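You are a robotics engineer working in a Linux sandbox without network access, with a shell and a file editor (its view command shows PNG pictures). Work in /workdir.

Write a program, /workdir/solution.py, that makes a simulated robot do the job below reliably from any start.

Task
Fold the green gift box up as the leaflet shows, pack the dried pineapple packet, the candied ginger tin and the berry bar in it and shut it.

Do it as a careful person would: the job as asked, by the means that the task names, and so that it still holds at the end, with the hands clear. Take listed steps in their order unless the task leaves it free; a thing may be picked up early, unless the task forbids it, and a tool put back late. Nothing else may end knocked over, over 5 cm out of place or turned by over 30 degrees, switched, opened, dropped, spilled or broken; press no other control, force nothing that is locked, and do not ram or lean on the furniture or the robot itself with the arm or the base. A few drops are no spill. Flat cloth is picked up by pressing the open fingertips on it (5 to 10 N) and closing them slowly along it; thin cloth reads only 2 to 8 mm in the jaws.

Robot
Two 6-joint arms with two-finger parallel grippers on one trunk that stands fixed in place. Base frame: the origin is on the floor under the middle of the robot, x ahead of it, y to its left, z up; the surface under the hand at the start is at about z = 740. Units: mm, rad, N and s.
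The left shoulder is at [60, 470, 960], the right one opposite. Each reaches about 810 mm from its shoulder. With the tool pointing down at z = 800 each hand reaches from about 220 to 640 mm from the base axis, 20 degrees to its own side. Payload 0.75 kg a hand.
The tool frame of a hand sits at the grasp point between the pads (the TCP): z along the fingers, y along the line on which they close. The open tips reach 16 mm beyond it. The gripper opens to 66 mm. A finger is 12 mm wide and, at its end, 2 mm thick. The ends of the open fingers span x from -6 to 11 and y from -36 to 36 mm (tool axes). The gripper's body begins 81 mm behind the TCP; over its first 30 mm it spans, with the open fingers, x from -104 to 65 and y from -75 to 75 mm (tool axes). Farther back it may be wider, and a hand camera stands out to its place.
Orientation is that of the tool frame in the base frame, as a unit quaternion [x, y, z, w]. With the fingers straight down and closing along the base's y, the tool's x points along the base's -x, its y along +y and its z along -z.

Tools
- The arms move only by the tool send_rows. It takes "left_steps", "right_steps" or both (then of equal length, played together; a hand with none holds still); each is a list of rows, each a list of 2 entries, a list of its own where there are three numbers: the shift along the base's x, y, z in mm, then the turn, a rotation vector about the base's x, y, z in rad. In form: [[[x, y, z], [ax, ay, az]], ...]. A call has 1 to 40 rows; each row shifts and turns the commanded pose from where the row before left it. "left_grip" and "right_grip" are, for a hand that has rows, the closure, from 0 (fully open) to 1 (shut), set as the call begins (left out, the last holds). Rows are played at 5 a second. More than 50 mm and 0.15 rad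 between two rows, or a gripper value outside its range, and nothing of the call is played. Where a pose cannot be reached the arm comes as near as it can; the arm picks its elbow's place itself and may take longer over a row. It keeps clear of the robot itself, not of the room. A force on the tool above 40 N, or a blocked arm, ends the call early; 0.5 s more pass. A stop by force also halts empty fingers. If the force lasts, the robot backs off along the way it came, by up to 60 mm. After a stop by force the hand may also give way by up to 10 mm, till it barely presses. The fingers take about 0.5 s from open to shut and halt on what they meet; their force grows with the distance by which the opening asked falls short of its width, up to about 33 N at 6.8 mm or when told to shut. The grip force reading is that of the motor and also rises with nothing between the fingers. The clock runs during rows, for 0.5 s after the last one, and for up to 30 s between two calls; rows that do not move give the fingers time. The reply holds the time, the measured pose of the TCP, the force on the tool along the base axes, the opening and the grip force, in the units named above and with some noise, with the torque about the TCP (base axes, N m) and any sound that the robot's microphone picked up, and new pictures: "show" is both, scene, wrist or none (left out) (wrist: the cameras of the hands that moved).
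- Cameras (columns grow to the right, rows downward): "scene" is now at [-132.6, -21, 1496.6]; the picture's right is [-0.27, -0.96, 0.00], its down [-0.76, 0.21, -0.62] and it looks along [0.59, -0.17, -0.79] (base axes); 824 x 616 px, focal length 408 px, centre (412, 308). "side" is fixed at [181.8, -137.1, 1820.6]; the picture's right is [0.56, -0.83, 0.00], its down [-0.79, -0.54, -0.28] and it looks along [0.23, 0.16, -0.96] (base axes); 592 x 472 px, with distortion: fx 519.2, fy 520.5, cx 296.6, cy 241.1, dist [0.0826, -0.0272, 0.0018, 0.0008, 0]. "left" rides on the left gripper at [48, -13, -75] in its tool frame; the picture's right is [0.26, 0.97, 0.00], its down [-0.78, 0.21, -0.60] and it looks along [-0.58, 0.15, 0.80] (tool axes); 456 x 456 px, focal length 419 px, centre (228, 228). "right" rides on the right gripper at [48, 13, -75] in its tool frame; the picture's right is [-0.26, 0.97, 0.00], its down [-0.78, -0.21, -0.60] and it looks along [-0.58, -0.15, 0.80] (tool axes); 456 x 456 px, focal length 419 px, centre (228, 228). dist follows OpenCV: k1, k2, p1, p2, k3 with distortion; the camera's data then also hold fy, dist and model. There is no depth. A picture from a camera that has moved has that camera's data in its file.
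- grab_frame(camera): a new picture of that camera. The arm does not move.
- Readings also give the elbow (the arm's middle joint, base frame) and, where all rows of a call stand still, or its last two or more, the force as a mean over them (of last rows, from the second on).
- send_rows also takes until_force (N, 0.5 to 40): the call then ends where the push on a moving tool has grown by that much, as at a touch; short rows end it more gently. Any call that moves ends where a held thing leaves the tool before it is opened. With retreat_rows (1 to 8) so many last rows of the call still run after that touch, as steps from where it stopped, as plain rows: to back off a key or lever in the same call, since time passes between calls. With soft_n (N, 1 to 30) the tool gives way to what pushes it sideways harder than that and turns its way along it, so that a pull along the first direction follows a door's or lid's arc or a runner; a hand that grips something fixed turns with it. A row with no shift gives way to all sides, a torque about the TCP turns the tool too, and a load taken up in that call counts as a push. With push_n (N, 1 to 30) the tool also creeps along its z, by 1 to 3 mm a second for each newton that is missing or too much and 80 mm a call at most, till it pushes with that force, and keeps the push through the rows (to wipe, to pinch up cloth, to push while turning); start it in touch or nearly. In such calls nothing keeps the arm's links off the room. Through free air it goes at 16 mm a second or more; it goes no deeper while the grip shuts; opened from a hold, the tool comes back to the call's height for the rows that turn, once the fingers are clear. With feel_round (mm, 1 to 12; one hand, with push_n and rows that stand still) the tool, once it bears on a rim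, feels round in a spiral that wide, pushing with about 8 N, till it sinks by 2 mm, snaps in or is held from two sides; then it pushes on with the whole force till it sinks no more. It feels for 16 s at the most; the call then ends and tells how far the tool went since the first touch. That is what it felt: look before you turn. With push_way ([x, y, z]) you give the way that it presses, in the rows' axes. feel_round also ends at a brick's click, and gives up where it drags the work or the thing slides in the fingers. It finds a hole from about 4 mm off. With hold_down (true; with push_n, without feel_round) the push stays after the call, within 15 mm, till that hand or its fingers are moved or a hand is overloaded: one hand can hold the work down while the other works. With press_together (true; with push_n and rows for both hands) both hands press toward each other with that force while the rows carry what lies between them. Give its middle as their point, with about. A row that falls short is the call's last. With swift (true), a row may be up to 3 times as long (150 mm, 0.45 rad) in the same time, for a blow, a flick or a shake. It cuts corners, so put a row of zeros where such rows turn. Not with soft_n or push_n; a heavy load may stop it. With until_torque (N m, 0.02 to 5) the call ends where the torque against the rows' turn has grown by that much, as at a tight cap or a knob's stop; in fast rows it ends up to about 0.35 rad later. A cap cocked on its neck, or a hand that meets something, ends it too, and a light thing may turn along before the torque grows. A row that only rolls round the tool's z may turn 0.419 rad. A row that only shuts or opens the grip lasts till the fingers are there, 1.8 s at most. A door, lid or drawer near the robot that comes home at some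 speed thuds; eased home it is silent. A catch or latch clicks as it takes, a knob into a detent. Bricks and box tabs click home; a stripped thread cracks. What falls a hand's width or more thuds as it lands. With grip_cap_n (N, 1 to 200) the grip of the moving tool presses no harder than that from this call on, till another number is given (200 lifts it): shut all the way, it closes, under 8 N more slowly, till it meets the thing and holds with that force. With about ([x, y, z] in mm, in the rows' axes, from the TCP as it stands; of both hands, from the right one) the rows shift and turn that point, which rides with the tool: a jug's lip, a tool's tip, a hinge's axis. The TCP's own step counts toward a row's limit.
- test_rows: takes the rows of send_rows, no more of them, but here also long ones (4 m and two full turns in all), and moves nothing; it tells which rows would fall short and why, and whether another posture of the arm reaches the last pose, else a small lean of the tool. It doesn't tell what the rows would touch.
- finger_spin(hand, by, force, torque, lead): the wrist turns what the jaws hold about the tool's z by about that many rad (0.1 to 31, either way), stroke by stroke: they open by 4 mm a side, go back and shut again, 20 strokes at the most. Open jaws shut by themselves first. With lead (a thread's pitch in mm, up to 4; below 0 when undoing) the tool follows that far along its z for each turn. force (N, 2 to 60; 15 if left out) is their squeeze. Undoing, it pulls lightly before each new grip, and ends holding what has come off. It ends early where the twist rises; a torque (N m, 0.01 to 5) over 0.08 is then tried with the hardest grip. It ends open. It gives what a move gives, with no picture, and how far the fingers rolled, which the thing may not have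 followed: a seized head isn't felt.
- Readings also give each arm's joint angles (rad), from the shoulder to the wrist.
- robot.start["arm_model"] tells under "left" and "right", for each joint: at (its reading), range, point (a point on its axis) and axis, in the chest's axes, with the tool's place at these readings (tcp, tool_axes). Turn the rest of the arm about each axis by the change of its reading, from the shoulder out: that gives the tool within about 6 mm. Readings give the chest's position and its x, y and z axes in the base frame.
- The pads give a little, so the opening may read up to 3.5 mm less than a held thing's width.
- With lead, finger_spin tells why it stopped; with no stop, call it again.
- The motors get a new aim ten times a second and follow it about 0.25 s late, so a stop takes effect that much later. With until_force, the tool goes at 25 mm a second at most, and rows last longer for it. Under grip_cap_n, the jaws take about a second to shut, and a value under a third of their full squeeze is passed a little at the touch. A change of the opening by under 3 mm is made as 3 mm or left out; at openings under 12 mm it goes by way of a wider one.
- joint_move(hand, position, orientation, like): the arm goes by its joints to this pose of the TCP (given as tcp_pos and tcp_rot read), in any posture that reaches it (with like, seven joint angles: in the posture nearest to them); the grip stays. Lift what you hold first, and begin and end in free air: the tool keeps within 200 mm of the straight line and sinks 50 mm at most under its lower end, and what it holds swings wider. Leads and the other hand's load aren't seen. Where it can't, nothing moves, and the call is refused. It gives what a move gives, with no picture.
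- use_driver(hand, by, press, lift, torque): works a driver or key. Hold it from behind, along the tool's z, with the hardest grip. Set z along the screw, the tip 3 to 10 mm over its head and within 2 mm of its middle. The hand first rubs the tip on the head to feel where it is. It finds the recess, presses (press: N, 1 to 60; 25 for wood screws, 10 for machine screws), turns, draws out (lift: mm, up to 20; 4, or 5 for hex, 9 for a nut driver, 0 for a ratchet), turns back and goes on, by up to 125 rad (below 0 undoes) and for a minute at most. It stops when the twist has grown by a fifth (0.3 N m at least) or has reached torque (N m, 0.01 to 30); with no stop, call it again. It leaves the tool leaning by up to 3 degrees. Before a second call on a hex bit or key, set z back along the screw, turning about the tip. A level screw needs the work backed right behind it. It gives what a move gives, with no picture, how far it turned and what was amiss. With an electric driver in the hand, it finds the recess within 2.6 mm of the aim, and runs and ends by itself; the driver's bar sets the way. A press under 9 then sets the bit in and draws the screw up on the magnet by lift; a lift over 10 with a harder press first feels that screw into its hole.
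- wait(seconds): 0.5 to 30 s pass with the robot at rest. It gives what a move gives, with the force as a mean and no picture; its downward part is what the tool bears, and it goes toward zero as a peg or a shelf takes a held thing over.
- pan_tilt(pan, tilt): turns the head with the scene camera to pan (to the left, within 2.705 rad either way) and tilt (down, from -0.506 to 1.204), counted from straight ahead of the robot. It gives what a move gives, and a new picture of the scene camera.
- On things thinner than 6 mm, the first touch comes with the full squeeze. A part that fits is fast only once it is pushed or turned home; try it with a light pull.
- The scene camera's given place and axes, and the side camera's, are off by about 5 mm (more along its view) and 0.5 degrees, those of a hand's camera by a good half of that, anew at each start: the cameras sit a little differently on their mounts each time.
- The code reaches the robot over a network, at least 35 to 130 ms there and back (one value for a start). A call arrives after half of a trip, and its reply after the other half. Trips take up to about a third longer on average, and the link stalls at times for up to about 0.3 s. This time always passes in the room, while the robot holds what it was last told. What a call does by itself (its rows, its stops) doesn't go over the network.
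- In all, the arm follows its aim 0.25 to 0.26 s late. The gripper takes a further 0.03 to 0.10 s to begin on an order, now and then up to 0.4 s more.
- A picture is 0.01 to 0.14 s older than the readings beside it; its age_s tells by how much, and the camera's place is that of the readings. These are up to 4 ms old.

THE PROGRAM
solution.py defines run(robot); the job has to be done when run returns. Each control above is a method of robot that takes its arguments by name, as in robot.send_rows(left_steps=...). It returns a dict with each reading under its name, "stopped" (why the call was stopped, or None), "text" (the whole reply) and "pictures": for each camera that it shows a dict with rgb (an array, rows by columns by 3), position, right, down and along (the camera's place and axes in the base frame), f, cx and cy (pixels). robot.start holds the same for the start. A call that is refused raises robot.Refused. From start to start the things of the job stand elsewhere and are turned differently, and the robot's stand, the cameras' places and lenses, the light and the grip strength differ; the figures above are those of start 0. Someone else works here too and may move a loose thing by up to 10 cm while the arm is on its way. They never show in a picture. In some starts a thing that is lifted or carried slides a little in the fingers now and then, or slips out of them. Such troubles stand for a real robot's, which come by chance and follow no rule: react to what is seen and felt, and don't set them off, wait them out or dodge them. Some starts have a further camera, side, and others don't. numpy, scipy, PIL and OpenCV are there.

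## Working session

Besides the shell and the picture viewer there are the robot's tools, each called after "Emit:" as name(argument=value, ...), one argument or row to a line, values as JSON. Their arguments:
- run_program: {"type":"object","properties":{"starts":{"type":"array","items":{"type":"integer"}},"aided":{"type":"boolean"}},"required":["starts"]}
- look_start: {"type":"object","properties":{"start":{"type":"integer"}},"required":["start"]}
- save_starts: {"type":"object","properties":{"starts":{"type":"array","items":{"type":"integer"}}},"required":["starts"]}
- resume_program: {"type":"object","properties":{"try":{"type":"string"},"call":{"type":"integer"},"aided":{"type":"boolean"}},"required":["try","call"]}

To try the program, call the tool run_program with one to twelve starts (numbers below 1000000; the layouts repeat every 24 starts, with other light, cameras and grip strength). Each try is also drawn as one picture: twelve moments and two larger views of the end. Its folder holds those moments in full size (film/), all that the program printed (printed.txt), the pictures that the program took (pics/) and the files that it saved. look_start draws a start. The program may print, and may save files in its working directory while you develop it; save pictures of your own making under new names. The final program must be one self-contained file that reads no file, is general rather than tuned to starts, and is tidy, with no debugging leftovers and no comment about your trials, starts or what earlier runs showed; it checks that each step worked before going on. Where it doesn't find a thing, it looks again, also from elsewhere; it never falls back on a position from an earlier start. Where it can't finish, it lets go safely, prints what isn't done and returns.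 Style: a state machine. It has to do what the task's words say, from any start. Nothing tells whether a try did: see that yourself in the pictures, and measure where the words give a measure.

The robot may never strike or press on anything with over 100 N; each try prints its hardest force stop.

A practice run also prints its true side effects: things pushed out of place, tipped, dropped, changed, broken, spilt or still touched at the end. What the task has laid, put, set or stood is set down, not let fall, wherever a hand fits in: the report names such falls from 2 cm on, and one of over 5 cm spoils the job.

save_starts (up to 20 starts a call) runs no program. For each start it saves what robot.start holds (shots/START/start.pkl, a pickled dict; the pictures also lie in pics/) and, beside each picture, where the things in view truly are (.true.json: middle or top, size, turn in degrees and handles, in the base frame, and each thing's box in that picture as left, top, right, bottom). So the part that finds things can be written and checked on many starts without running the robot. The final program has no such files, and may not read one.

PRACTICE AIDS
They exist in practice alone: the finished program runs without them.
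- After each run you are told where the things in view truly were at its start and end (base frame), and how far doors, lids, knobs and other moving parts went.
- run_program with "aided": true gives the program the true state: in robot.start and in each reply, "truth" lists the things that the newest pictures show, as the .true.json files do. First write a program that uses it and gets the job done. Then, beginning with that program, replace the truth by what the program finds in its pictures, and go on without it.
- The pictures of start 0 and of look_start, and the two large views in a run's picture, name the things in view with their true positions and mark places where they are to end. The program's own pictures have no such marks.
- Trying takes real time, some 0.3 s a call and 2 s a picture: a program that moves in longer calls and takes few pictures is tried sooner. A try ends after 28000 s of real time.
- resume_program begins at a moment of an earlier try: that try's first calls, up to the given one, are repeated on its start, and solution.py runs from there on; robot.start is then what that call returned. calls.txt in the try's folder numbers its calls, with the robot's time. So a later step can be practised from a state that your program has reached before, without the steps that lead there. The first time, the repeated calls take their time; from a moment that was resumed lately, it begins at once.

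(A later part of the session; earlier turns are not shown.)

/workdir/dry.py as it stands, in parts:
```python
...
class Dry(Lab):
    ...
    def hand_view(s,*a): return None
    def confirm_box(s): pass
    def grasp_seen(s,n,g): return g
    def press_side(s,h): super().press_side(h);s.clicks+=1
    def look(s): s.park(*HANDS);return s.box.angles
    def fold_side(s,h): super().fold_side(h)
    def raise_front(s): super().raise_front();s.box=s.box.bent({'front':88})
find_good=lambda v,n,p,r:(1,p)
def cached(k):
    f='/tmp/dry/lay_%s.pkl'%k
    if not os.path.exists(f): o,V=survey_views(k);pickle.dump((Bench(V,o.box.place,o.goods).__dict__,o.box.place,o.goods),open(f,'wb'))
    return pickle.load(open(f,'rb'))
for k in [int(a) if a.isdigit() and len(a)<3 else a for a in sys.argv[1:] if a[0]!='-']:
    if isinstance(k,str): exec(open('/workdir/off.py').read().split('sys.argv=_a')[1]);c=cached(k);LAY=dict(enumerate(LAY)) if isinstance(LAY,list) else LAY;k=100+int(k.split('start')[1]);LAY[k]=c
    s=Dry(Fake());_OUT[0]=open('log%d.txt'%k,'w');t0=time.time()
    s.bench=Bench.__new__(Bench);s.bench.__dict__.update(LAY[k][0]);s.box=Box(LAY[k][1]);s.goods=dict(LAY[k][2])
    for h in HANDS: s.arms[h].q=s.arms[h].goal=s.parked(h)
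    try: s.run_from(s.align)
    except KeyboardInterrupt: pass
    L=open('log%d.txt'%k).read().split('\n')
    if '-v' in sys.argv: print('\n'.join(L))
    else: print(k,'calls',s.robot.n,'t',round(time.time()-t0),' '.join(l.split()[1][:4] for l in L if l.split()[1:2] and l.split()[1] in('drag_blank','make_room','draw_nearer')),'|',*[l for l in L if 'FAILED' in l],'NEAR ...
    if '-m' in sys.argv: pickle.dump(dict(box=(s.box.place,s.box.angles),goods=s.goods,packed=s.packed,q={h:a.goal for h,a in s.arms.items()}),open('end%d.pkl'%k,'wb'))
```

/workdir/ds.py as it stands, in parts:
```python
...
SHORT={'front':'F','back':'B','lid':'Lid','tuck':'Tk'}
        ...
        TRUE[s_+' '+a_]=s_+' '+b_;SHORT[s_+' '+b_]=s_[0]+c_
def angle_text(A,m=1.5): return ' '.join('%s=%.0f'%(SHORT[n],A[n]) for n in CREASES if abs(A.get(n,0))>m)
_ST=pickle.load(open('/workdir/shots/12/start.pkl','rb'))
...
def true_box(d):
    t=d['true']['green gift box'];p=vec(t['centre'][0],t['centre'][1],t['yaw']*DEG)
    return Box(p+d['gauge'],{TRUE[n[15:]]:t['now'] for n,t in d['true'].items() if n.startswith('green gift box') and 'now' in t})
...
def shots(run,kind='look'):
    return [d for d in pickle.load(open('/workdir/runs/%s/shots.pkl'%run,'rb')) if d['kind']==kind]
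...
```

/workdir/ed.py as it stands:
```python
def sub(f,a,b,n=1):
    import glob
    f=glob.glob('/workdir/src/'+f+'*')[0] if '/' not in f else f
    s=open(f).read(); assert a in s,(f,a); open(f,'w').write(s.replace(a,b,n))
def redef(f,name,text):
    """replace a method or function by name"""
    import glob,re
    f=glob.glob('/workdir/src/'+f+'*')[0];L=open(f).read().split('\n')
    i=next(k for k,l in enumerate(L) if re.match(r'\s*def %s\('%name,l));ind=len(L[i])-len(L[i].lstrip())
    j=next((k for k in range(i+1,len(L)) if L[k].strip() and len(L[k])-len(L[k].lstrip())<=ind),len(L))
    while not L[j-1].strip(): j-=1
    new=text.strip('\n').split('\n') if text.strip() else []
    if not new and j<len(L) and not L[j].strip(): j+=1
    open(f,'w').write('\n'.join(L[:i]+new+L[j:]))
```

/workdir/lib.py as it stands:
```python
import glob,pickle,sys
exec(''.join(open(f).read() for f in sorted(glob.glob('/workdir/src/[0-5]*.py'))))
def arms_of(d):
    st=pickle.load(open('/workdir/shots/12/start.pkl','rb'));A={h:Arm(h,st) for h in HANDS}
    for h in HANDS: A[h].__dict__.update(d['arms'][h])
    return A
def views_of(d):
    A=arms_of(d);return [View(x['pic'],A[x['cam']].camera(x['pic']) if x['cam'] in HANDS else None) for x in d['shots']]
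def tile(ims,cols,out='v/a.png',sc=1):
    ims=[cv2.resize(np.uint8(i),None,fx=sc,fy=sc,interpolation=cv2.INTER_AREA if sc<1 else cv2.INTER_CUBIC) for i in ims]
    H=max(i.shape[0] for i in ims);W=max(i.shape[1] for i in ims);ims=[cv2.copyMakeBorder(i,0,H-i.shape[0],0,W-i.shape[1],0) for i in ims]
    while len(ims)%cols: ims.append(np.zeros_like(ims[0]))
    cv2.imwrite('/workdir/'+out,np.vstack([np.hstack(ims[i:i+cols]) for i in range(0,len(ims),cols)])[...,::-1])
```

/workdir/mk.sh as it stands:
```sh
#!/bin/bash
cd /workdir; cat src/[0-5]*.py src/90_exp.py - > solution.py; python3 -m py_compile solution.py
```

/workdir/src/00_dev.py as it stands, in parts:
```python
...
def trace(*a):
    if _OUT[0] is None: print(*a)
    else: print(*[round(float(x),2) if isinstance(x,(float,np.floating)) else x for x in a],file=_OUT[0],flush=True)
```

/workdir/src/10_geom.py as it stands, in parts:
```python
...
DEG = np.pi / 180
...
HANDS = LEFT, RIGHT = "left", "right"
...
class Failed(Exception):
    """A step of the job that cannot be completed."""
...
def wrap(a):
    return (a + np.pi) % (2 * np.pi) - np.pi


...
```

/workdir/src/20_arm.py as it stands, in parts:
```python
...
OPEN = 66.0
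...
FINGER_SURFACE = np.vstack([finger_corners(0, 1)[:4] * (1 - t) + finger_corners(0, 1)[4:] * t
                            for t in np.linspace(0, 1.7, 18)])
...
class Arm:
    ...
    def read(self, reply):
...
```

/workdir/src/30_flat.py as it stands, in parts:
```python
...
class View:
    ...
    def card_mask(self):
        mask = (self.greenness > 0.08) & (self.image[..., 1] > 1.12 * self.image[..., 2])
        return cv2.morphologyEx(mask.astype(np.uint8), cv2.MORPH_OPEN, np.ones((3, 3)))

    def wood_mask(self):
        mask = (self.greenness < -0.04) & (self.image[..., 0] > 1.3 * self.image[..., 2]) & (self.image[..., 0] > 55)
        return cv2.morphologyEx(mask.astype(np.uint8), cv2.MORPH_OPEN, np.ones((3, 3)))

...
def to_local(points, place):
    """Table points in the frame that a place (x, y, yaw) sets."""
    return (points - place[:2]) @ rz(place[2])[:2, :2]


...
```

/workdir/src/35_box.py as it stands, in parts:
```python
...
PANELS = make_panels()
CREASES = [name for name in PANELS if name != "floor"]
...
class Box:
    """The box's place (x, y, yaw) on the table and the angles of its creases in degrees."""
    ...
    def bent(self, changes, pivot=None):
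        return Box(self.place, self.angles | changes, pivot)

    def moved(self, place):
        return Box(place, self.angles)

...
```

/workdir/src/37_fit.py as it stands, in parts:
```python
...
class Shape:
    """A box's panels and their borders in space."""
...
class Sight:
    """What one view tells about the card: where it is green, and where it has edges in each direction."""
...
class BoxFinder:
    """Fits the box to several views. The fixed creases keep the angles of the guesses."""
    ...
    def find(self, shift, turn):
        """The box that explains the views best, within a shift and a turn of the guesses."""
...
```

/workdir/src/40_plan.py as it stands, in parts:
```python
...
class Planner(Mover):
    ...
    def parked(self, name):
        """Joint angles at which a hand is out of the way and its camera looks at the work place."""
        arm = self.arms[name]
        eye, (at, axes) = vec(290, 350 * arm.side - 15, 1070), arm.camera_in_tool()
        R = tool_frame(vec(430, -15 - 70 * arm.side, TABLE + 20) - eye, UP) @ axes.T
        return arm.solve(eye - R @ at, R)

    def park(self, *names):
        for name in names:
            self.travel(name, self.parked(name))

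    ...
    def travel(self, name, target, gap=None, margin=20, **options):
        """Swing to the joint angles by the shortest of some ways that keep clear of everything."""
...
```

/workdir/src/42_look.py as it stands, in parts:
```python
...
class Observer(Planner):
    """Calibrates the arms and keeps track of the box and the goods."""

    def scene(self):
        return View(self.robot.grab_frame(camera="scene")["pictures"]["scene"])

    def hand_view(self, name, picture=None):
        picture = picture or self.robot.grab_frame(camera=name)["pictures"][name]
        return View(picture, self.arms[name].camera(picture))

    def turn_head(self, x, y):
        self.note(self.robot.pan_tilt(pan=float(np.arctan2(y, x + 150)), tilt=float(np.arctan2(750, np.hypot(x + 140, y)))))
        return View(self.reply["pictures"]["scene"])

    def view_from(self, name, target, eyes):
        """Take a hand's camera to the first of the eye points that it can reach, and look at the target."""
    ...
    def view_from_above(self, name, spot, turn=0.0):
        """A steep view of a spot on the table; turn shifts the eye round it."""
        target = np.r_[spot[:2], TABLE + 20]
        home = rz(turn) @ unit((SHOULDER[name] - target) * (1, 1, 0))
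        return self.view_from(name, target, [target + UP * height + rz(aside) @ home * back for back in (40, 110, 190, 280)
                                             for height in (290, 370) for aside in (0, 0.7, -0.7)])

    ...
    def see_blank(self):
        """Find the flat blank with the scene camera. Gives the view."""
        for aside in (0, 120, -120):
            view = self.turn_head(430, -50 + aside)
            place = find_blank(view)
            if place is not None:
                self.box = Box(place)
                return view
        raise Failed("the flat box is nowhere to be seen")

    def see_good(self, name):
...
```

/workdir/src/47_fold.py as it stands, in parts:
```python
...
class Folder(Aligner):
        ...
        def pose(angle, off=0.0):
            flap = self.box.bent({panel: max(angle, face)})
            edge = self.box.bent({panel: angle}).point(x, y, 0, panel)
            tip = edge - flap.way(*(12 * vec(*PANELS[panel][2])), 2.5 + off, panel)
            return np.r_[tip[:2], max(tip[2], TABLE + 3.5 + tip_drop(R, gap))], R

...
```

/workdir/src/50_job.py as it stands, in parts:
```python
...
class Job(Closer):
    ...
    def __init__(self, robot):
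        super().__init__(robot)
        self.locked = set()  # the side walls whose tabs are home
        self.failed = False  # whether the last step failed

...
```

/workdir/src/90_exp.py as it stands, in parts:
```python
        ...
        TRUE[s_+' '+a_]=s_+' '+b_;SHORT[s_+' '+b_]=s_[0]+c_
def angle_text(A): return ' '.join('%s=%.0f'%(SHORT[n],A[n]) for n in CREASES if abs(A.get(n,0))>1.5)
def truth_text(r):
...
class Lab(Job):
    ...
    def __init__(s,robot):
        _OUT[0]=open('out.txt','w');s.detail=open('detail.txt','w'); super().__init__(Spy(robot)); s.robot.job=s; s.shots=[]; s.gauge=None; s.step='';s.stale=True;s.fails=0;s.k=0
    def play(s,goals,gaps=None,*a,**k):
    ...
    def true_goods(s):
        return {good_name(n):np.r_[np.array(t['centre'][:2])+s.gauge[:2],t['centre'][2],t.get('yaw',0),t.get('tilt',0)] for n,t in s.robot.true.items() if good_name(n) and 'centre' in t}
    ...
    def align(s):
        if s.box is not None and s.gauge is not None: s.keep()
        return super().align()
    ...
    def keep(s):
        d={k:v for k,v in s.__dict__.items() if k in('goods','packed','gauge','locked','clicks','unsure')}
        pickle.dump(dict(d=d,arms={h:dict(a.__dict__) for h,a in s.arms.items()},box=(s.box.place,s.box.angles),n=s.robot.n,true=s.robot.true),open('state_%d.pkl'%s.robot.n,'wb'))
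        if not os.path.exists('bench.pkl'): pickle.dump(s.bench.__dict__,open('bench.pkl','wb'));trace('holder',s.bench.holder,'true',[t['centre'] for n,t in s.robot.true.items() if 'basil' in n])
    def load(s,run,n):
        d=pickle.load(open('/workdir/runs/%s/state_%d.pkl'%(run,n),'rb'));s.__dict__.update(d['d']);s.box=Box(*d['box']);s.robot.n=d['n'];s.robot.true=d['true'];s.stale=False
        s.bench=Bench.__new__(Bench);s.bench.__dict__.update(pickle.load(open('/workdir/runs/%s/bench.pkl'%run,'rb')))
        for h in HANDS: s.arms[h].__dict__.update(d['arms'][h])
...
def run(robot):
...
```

```bash
cd /workdir && python3 - <<'E'
exec(open('/workdir/ed.py').read())
sub('42','''    """Calibrates the arms and keeps track of the box and the goods."""
''','''    """Calibrates the arms and keeps track of the box and the goods."""

    def __init__(self, robot):
        super().__init__(robot)
        self.locked = set()  # the side walls whose tabs are home
        self.seen_box = self.seen_scene = self.seen_after = None  # at the last look: box, scene, the reply before it
''')
sub('42','''                self.box = Box(place)
                return view
        raise Failed("the flat box is nowhere to be seen")
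''','''                self.box = self.seen_box = Box(place)
                self.seen_scene = view
                return view
        raise Failed("the flat box is nowhere to be seen")

    def hand_sight(self, name, view):
        p, R = self.arms[name].pose()
        finger = FINGER_SURFACE[:56] + (0, self.arms[name].gap / 2, 0)
        return Sight(view, [p + finger * (1, side, 1) @ R.T for side in (1, -1)])

    def look(self):
        """Measure the box from the head and from both hands, nearer by if need be. Gives the angles of its creases."""
        if self.reply is self.seen_after:
            return self.box.angles
        self.park(*HANDS)
        for name in HANDS:
            self.travel(name, self.parked(name), OPEN, rest=3)
        scene = self.scene()
        sights = [Sight(scene)] + [self.hand_sight(name, self.hand_view(name)) for name in HANDS]
        fixed = {f"{name} {part}": 90 for name in self.locked for part in ("top", "inner", "front ear", "back ear")}
        guesses = [self.box.bent(fixed), self.seen_box.bent(fixed)]
        for shift, turn, nearer in ((84, 24, ()), (264, 176, ()), (84, 48, HANDS)):
            for name in nearer:
                sights.append(self.hand_sight(name, self.view_from_above(name, guesses[0].place)))
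                self.park(name)
            box = BoxFinder(sights, guesses, fixed).find(shift, turn)
            agreement = [sight.agreement(Shape(box)) for sight in sights]
            trace("  agreement", np.array(agreement))
            if np.median(agreement) > 0.78:
                self.box = self.seen_box = box.bent({"floor": 0})
                self.seen_scene, self.seen_after = scene, self.reply
                return self.box.angles
            guesses = [guess.moved(box.place) for guess in guesses] if turn > 90 else guesses
        raise Failed("the box cannot be made out")

    def confirm_box(self):
        """Make sure that the box has not been moved since the last look: card and table have not changed places."""
        views = self.scene(), self.seen_scene
        if min(cv2.erode(a.card_mask() & b.wood_mask(), np.ones((5, 5))).sum() for a, b in (views, views[::-1])) > 25:
            raise Failed("the box has been moved")
''')
sub('50','''        self.locked = set()  # the side walls whose tabs are home
''','')
redef('90','look','''
    def look(s):
        if s.reply is s.seen_after: return s.box.angles
        guess,before=s.box,s.seen_box;s.pics={}
        try: super().look()
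        finally: s.record('look',s.pics,guess,before);s.pics={}
        extra=''
        if 'truth' in s.robot.last:
            t=s.true_box();A=lambda b:{n:b.angles[n]+b.angles[PANELS[n][0]] if 'inner' in n else b.angles[n] for n in CREASES if 'top' not in n}
            big={n:A(s.box)[n]-A(t)[n] for n in A(t)};d=s.box.place-t.place
            if np.hypot(*d[:2])>2.5 or abs(wrap(d[2]))>1.5*DEG or max(map(abs,big.values()))>5: extra='ERR %.1f %.1f %.1f '%(*d[:2],wrap(d[2])/DEG)+angle_text(big,4)
        trace('LOOK',s.box.place[:2].round(),round(s.box.place[2]/DEG),angle_text(s.box.angles,4),extra,*['%s:%s'%(g[:3],np.round(np.r_[to_local(p[:2],s.box.place),p[2:]])) for g,p in s.true_goods().items() if g in s.packed])
        s.keep()
        if s.until and s.until(s): raise KeyboardInterrupt
        return s.box.angles
    def scene(s):
        v=super().scene();s.pics['scene']=v.picture;return v
    def hand_view(s,name,picture=None):
        v=super().hand_view(name,picture);s.pics.setdefault(name,v.picture);return v
''')
redef('90','confirm_box','')
redef('90','record','''
    def record(s,kind,pics,guess,before):
        s.shots.append(dict(kind=kind,step=s.step,n=s.robot.n,pics={c:pics[c] for c in ('scene',LEFT,RIGHT) if c in pics},true=dict(s.robot.true),gauge=s.gauge,guess=(guess.place,guess.angles),before=(before.place,before.angles),locked=set(s.locked),fit=(s.box.place,s.box.angles),arms={h:dict(a.__dict__) for h,a in s.arms.items()},goods=dict(s.goods),packed=dict(s.packed)))
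''')
sub('90',"def angle_text(A): return ' '.join('%s=%.0f'%(SHORT[n],A[n]) for n in CREASES if abs(A.get(n,0))>1.5)","def angle_text(A,m=1.5): return ' '.join('%s=%.0f'%(SHORT[n],A[n]) for n in CREASES if abs(A.get(n,0))>m)")
sub('90',"s.shots=[];","s.shots=[];s.pics={};")
sub('90',"if s.box is not None and s.gauge is not None: s.keep()","if s.box is not None and s.bench is not None: s.keep()")
sub('90',"s.box=Box(*d['box']);s.robot.n","s.box=s.seen_box=Box(*d['box']);s.robot.n")
E
cat dry.py; cat src/44_goods.py src/32_things.py
```

```text
# kinematic dry run over layouts: python3 dry.py [-v] k...
import sys,os,pickle,time
exec(open('/workdir/lib.py').read());exec(open('/workdir/src/90_exp.py').read());os.makedirs('/tmp/dry',exist_ok=True);os.chdir('/tmp/dry')
LAY=pickle.load(open('/workdir/layouts.pkl','rb'))
class Fake:
    start=pickle.load(open('/workdir/shots/12/start.pkl','rb'));Refused=KeyError
    def wait(s,**k): return s.start
class Dry(Lab):
    max_fails=0
    def send(s,commands,gaps=None,*a,**k):
        for h in commands: s.arms[h].q=s.arms[h].goal;s.arms[h].command=commands[h][-1]
        for h,g in (gaps or {}).items(): s.arms[h].gap=g if g else (5.6 if 'hold_wall' in [f.name for f in traceback.extract_stack()] else 1)
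        s.robot.n+=1
    def note(s,r): return r
    def synchronise(s,h): pass
    def see_blank(s): pass
    def see_good(s,n): s.unsure.discard(n);return s.goods[n]
    def see_packed(s):
        for n in list(s.unsure):
            p=s.goods[n];l=np.r_[to_local(p[:2],s.box.place),p[2]-s.box.place[2]]
            if abs(l[:2]).max()<70: s.packed[n]=l;s.goods.pop(n);s.unsure.discard(n)
    def calibrate_arm(s,h): pass
    def check_held(s,n): pass
    def hand_view(s,*a): return None
    def confirm_box(s): pass
    def grasp_seen(s,n,g): return g
    def press_side(s,h): super().press_side(h);s.clicks+=1
    def look(s): s.park(*HANDS);return s.box.angles
    def fold_side(s,h): super().fold_side(h)
    def raise_front(s): super().raise_front();s.box=s.box.bent({'front':88})
find_good=lambda v,n,p,r:(1,p)
def cached(k):
    f='/tmp/dry/lay_%s.pkl'%k
    if not os.path.exists(f): o,V=survey_views(k);pickle.dump((Bench(V,o.box.place,o.goods).__dict__,o.box.place,o.goods),open(f,'wb'))
    return pickle.load(open(f,'rb'))
for k in [int(a) if a.isdigit() and len(a)<3 else a for a in sys.argv[1:] if a[0]!='-']:
    if isinstance(k,str): exec(open('/workdir/off.py').read().split('sys.argv=_a')[1]);c=cached(k);LAY=dict(enumerate(LAY)) if isinstance(LAY,list) else LAY;k=100+int(k.split('start')[1]);LAY[k]=c
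    s=Dry(Fake());_OUT[0]=open('log%d.txt'%k,'w');t0=time.time()
    s.bench=Bench.__new__(Bench);s.bench.__dict__.update(LAY[k][0]);s.box=Box(LAY[k][1]);s.goods=dict(LAY[k][2])
    for h in HANDS: s.arms[h].q=s.arms[h].goal=s.parked(h)
    try: s.run_from(s.align)
    except KeyboardInterrupt: pass
    L=open('log%d.txt'%k).read().split('\n')
    if '-v' in sys.argv: print('\n'.join(L))
    else: print(k,'calls',s.robot.n,'t',round(time.time()-t0),' '.join(l.split()[1][:4] for l in L if l.split()[1:2] and l.split()[1] in('drag_blank','make_room','draw_nearer')),'|',*[l for l in L if 'FAILED' in l],'NEAR',sum('NEAR' in l for l in L),flush=True)
    if '-m' in sys.argv: pickle.dump(dict(box=(s.box.place,s.box.angles),goods=s.goods,packed=s.packed,q={h:a.goal for h,a in s.arms.items()}),open('end%d.pkl'%k,'wb'))


# ---------------------------------------------------------------- picking and placing the goods

GRIP_HEIGHT = {PACKET: 16.0, TIN: 15.0, BAR: 11.0}  # of the finger ends over the bottom of what they hold
GENTLE_GRIP = 5


Grasp = collections.namedtuple("Grasp", "tip axes gap")  # the jaws on one of the goods, in its own frame, and their opening


def grasps_of(name):
    """The grasps for one of the goods, the widest and most upright first."""
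    turns = range(0, 360, 15) if name == TIN else (90, 270)
    return [Grasp(UP * GRIP_HEIGHT[name], rz(turn * DEG) @ ry(lean * DEG) @ DOWN, SIZE[name][0] + play)
            for play, leans in ((18, (0, 12, -12, 24, -24, 35, -35)), (9, (0, 15, -15))) for lean in leans for turn in turns]


def on_good(grasp, place, base=TABLE):
    """A grasp's pose in the base frame when the thing lies at the place."""
    return np.r_[place[:2], base] + rz(place[2]) @ grasp.tip, rz(place[2]) @ grasp.axes


def way_in(pose, height):
    """Poses that come down on a grasp from a height: slanted as the fingers are, but no more than the reach allows."""
    tip, R = pose
    return [(tip + unit(UP - R[:, 2]) * h, R) for h in np.linspace(height, 0, 2 + int(height / 14))]


class Packer(Toucher):
    """Moves the goods about with the left hand."""

    def grasp_room(self, pose, gap, points, height=40):
        """How far the hand stays from the points on its way down to a grasp; negative where it cannot get there."""
        arm, goals = self.arms[LEFT], self.joints(LEFT, way_in(pose, height))
        if goals is None or goals[0][2] < 0.56:
            return -1
        body, fingers = np.min([arm.clearance(q, gap, points) for q in (goals[0], goals[-1])], axis=0)
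        return min(body - 6, fingers, arm.headroom(goals[-1]) - 6)

    def free_grasps(self, name, place, margin=4):
        points = self.obstacles(LEFT, without=name)
        points = points[points[:, 2] > TABLE + 4]
        return [grasp for grasp in grasps_of(name) if self.grasp_room(on_good(grasp, place), grasp.gap, points) > margin]

    def pick(self, name, grasp):
        """Take one of the goods off the table and lift it a little."""
        arm, place = self.arms[LEFT], self.goods[name]
        down = way_in(on_good(grasp, place), 40)
        self.unsure.add(name)
        self.reach(LEFT, *down[0], grasp.gap)
        self.settle(LEFT, 1.5)
        score, seen = find_good(self.hand_view(LEFT), name, place, 20)
        if score < 0.4 or np.linalg.norm(seen[:2] - place[:2]) > 6:
            raise Failed(f"the {name} is not where it was")
        self.stroke(LEFT, unloaded(down))
        self.settle(LEFT, 1.5)
        self.grip(LEFT, 0, rest=8, grip_cap_n=GENTLE_GRIP)
        p, R = arm.pose()
        arm.carried, self.in_hand = (good_surface(name, place) - p) @ R, (name, grasp, self.goods.pop(name))
        self.check_held(name)
        self.stroke(LEFT, unloaded(down[::-1]))
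        self.check_held(name)

    def check_held(self, name):
        if abs(self.arms[LEFT].gap - SIZE[name][0] + 1) > 5:
            raise Failed(f"the {name} is not in the jaws")

    def grasp_seen(self, name, grasp):
        """The grasp as the hand's camera shows it: what is carried may have slid in the jaws."""
        turn = self.arms[LEFT].pose()[1] @ grasp.axes.T
        bottom = self.arms[LEFT].tip() - turn @ grasp.tip
        score, seen = find_good(self.hand_view(LEFT), name, bottom, 22, bottom[2])
        slid = np.r_[seen[:2] - bottom[:2], 0] @ turn
        trace("  in hand", name, score, slid @ grasp.axes)
        slid -= (slid @ grasp.axes[:, 1]) * grasp.axes[:, 1]
        return grasp._replace(tip=grasp.tip - slid) if score > 0.4 and np.linalg.norm(slid) > 3 else grasp

    def let_go(self, place, gap):
        """Open the jaws on what they carry, which is then about at the place."""
        self.goods[self.in_hand[0]] = place
        self.arms[LEFT].carried = self.in_hand = None
        self.grip(LEFT, gap, grip_cap_n=200)

    def set_down(self, name, grasp, place):
        self.check_held(name)
        self.reach(LEFT, *way_in(on_good(grasp, place), 40)[0])
        self.check_held(name)
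        down = way_in(on_good(self.grasp_seen(name, grasp), place), 40)
        self.settle(LEFT, 1.5)
        self.stroke(LEFT, unloaded(down) + [(*down[-1], -1.5 * UP)])
        self.let_go(place, grasp.gap - 3)
        self.stroke(LEFT, unloaded(down[::-1]))

    def put_back(self):
        """Return what is being carried to where it lay, or else lower it on the spot. If it is gone, note where."""
        name, grasp, place = self.in_hand
        with contextlib.suppress(Failed):
            self.set_down(name, grasp, place)
        if self.in_hand:
            tip, gap = self.arms[LEFT].tip(), self.arms[LEFT].gap
            with contextlib.suppress(Failed):
                if gap < SIZE[name][0] - 6:
                    self.slide(LEFT, tip + 50 * UP)
                else:
                    self.slide(LEFT, np.r_[tip[:2], TABLE + GRIP_HEIGHT[name]], until_force=6)
            self.let_go(np.r_[tip[:2], place[2]], gap + 8)

    def table_room(self, name, places):
        """How far one of the goods would lie, at each of the places, from the other things and the table's edge."""
        rims = np.array([to_table(along_polygon(SHAPE[name], 12)[0], place) for place in places])
        room = np.minimum(self.bench.room(rims), rims[..., 0] - self.bench.near_edge + 4)
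        for other, place in self.goods.items():
            if other != name:
                room = np.minimum(room, outside(SHAPE[other], to_local(rims, place)))
        return rims, room.min(1)

    def find_parking(self, name, grasps, keep_clear):
        """A grasp and a place for one of the goods, away from the points on the table that have to stay clear."""
        points = self.obstacles(LEFT, without=name)
        places = np.array(list(itertools.product(range(236, 620, 8), range(0, 380, 8), np.arange(0, 360, 30) * DEG)))
        places = places[(self.bench.room(places) > 18) & (keep_clear.query(places[:, :2])[0] > 22)]
        if not len(places):
            return None
        rims, room = self.table_room(name, places)
        room = np.minimum(room + 4, keep_clear.query(rims)[0].min(1) - 4)
        cost = 0.25 * np.maximum(np.linalg.norm(places[:, :2] - SHOULDER[LEFT][:2], axis=1), 540) - np.minimum(room, 26)
        for tried in self.spots_tried:
            cost += 12 * (np.linalg.norm(places[:, :2] - tried, axis=1) < 35)
        for spare in (10, 4):
            for place in places[[k for k in np.argsort(cost) if room[k] > spare][:1000]]:
                for grasp in grasps[:6] + grasps[-2:]:
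                    if self.grasp_room(on_good(grasp, place), grasp.gap, points, 75) > 0.7 * spare:
                        self.spots_tried.append(place[:2])
                        return grasp, place
        return None

    def draw_nearer(self, name):
        """Drag one of the goods with a fingertip to where the jaws can take it."""
        place = self.goods[name]
        card = cKDTree(self.box.surface()[:, :2])
        self.park(*HANDS)
        for overlap, length, heading in itertools.product((0, 1), (35, 60, 90, 125, 160), range(60, 301, 20)):
            places = place + np.outer(np.linspace(0, length, 2 + length // 8), np.r_[rz(heading * DEG)[:2, 0], 0])
            rims, room = self.table_room(name, places)
            room = room if overlap else np.minimum(room, card.query(rims)[0].min(1) - 3)
            if room.min() < min(room[0] - 2, 10) or len(self.free_grasps(name, places[-1], 10)) < 2:
                continue
            behind = rz(heading * DEG)[:2, 0] * 0.35 * SIZE[name][2]  # so that it does not tip over
            path = [np.r_[place[:2] - behind, TABLE + SIZE[name][2]] for place in places]
            for hand in HANDS:
                poses = self.pressing_poses(hand, [path], self.obstacles(hand, without=name))
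                if poses is not None:
                    self.unsure.add(name)
                    self.drag({hand: poses}, 4.5)
                    self.goods[name] = places[-1]
                    return self.park(hand)
        raise Failed(f"the {name} is out of reach")


# ---------------------------------------------------------------- the goods and the bench

def rectangle(width, low, high):
    return np.array([(width / 2, low), (width / 2, high), (-width / 2, high), (-width / 2, low)])


def circle(diameter):
    return diameter / 2 * np.array([rz(a)[:2, 0] for a in np.arange(24) * np.pi / 12])


PACKET, TIN, BAR = "pineapple packet", "ginger tin", "berry bar"
SIZE = {PACKET: vec(36, 74, 26), TIN: vec(44, 44, 26), BAR: vec(30, 76, 20)}
SHAPE = {PACKET: rectangle(36, -37, 37), TIN: circle(44), BAR: rectangle(30, -38, 38)}
SIDE_COLOUR = {PACKET: (130, 100, 15), TIN: (110, 78, 48), BAR: (120, 28, 28)}
TOP_PATCHES = {
    PACKET: [(SHAPE[PACKET], (205, 170, 35)), (rectangle(36, 17, 37), (60, 130, 70))],
    TIN: [(SHAPE[TIN], (200, 190, 180)), (circle(38), (200, 70, 35)), (circle(22), (205, 110, 75))],
    BAR: [(SHAPE[BAR], (215, 200, 170)), (rectangle(28, -30, 30), (175, 40, 50)), (rectangle(8, -26, 26), (195, 115, 110))]}


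def hues(rgb):
    """Colour features that light of another strength or cast only shifts."""
    level = np.log(np.float32(rgb) + 20)
    return np.stack([level[..., 0] - level[..., 1], level[..., 1] - level[..., 2], 0.7 * level[..., 1]], -1)


def draw_good(name, yaw, foot, ground, glare, scale, half):
    """One of the goods as a map of its top's level shows it; foot is where its bottom then seems to be."""
    drawing = np.full((4 * half + 2, 4 * half + 2, 3), ground, np.uint8)
    layers = [(SHAPE[name], vec(*SIDE_COLOUR[name]), foot * depth) for depth in (1, 0.66, 0.33)]
    layers += [(shape, colour + glare * (235 - vec(*colour)), (0, 0)) for shape, colour in TOP_PATCHES[name]]
    for shape, colour, shift in layers:
        corners = to_table(shape, np.r_[shift, yaw]) * 2 / scale + 2 * half + 0.5
        cv2.fillPoly(drawing, [np.int32(np.round(corners * 16))],
                     (colour * (ground.max() / 160) ** 0.7).tolist(), cv2.LINE_AA, 4)
    return cv2.GaussianBlur(cv2.resize(drawing, (2 * half + 1,) * 2, interpolation=cv2.INTER_AREA), (0, 0), 0.8)


def match_good(view, name, middle, radius, scale, yaws, base):
    """Best score and place (x, y, yaw) of one of the goods, lying flat within the radius of the middle."""
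    height = SIZE[name][2]
    half, reach = int((SIZE[name][1] / 2 + 10) / scale), int((radius + SIZE[name][1] / 2 + 10) / scale)
    top = view.from_above(view.image, middle - reach * scale, (2 * reach + 1,) * 2, scale, base + height)
    seen = (top.max(2) > 60) | (np.ptp(top, axis=2) > 20)
    best = 0.0, np.r_[middle, 0]
    if seen.mean() < 0.05:
        return best
    ground = np.median(top[seen], axis=0)
    top[~seen] = ground
    noise = np.random.default_rng(0).normal(0, 0.04, top.shape).astype(np.float32)
    features, foot = hues(top) + noise, (view.at[:2] - middle) * height / (view.at[2] - base)
    for yaw in [0.0] if name == TIN else yaws:
        for glare in (0, 0.35):
            drawing = hues(draw_good(name, yaw, foot, ground, glare, scale, half))
            _, score, _, where = cv2.minMaxLoc(cv2.matchTemplate(features, drawing, cv2.TM_CCOEFF_NORMED))
            if score > best[0]:
                best = score, np.r_[middle + (np.array(where) + half - reach) * scale, yaw]
    return best


def find_good(view, name, middle, radius, base=TABLE):
    """Search for one of the goods, first coarsely, then finely. Gives the score and the place."""
    _, place = match_good(view, name, np.array(middle[:2], float), radius, 2.5, np.arange(0, 360, 15) * DEG, base)
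    _, place = match_good(view, name, place[:2], 20, 2.0, np.arange(0, 360, 10) * DEG, base)
    return match_good(view, name, place[:2], 5, 0.8, place[2] + np.arange(-9, 10, 1.5) * DEG, base)


def good_surface(name, place, base=TABLE):
    outline = to_table(along_polygon(SHAPE[name], 5)[0], place)
    rings = [(outline, z) for z in np.linspace(0, SIZE[name][2], 4)] + [((outline + place[:2]) / 2, SIZE[name][2])]
    return np.vstack([np.column_stack([ring, np.full(len(ring), base + z)]) for ring, z in rings])


# The wooden parts holder with its steel posts, which mirror the table: blocks counted from its purple marker.
HOLDER_BLOCKS = np.array([[(-115, -50, 0), (85, 50, 24)], [(45, -50, 0), (85, 50, 36)], [(-102, -12, 0), (2, 12, 58)],
                          [(59, -34, 0), (73, -20, 180)], [(59, 20, 0), (73, 34, 180)]], float)


class Bench:
    """The heights of what stands on the table, carved out of views of the bare wood; the scene view comes first."""

    CELL, CORNER, CELLS = 6.0, vec(170, -660), (100, 205)
    LEVELS = np.arange(4, 90, 8.0)

    def __init__(self, views, blank, goods):
        x, y = np.meshgrid(*(self.CORNER[k] + self.CELL * np.arange(self.CELLS[k]) for k in (0, 1)))
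        self.cells = np.dstack([x, y])
        solid = np.ones((len(self.LEVELS),) + x.shape, bool)
        for view in views:
            bare = view.bare_mask(blank)
            for level, z in zip(solid, self.LEVELS):
                level &= self.mapped(view, bare, z) < 128
        profile = np.log(np.median(self.mapped(views[0], views[0].image[..., 0], 0)[40:180], axis=0) + 10)
        self.near_edge = x[0, 1 + np.argmax(profile[2:40] - profile[:38])]
        solid &= x > self.near_edge + 2 * self.CELL
        from_goods = np.min([x + 999] + [outside(SHAPE[name], to_local(self.cells, place)) for name, place in goods.items()], axis=0)
        solid &= from_goods > 14
        solid[3:] &= np.cumprod(solid[3:], axis=0) > 0
        self.height = (solid * (self.LEVELS[:, None, None] + 6)).max(0)
        self.height = cv2.morphologyEx(self.height, cv2.MORPH_OPEN, np.ones((3, 3)))
        self.height[(self.height > 0) & (from_goods > 36) & self.red_cells(views)] = self.LEVELS[-1] + 6
        self.holder = self.find_holder(views)
        for low, high in HOLDER_BLOCKS if self.holder is not None else []:
            local = to_local(self.cells, self.holder)
            inside = ((local > low[:2] - 3) & (local < high[:2] + 3)).all(2)
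            self.height[inside] = np.maximum(self.height[inside], high[2])
        taken = np.uint8(self.height == 0)
        self.free = self.CELL * (cv2.distanceTransform(taken, cv2.DIST_L2, 5) - 0.5)
        lowest = cv2.erode(self.height, np.ones((3, 3)))
        sparse = np.indices(x.shape).sum(0) % 2 == 0
        self.points = np.vstack([
            np.column_stack([x[shown], y[shown], TABLE + np.minimum(z, self.height[shown])])
            for z in np.arange(10, 210, 12) for shown in [(self.height > z - 12) & (self.height > 0) & (lowest <= z) & sparse]])

    def mapped(self, view, image, z):
        return view.from_above(image, self.CORNER, self.CELLS, self.CELL, TABLE + z)

    def steep(self, view):
        """The cells that a view looks down on."""
        return np.linalg.norm(self.cells - view.at[:2], axis=2) < 1.3 * (view.at[2] - TABLE)

    def red_cells(self, views):
        """Where the red float stands. Its stem is too thin to be carved, so all of it counts as tall."""
        votes = sum(self.steep(view) * self.mapped(view, np.float32(view.greenness < -0.36), 12) for view in views)
        return cv2.dilate(np.uint8(votes > 1.5), np.ones((3, 3))) > 0

    def find_holder(self, views):
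        """Place of the holder's purple marker, with x pointing away from its green and yellow ones; or None."""
        votes = 0
        for view in views:
            red, green, blue = np.moveaxis(view.image / (view.image.sum(2, keepdims=True) + 30), 2, 0)
            shades = np.dstack([np.minimum(red, blue) - green - 0.01, green - red, np.minimum(green - 2.2 * blue, green - 0.7 * red)])
            votes += (view.from_above(shades.clip(0, 0.06), self.CORNER, 3 * np.array(self.CELLS), 2, TABLE + 46)
                      * np.kron(self.steep(view), np.ones((3, 3)))[..., None])
        purple, green, yellow = np.moveaxis(cv2.GaussianBlur(votes, (0, 0), 3), 2, 0)
        v, u = np.unravel_index(np.argsort(purple, axis=None)[-1500:], purple.shape)
        spots, yaws = np.column_stack([u, v])[:, None], np.arange(0, 360, 2) * DEG
        back = -np.column_stack([np.cos(yaws), np.sin(yaws)])
        row = sample(purple, spots) ** 2 * sample(green, spots + 25 * back).clip(0, 0.12) * sample(yellow, spots + 50 * back)
        spot, yaw = np.unravel_index(np.argmax(row), row.shape)
        return np.r_[self.CORNER + 2 * spots[spot, 0], yaws[yaw]] if row.max() ** 0.25 > 0.006 else None

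    def room(self, points):
        """How far points of the table's top lie from the nearest thing on it."""
        return sample(self.free, (np.asarray(points)[..., :2] - self.CORNER) / self.CELL)
```

```bash
cd /workdir && ./mk.sh <<'E'
def exp(s): s.max_fails=6;s.run()
E
```

```text
(no output)
```

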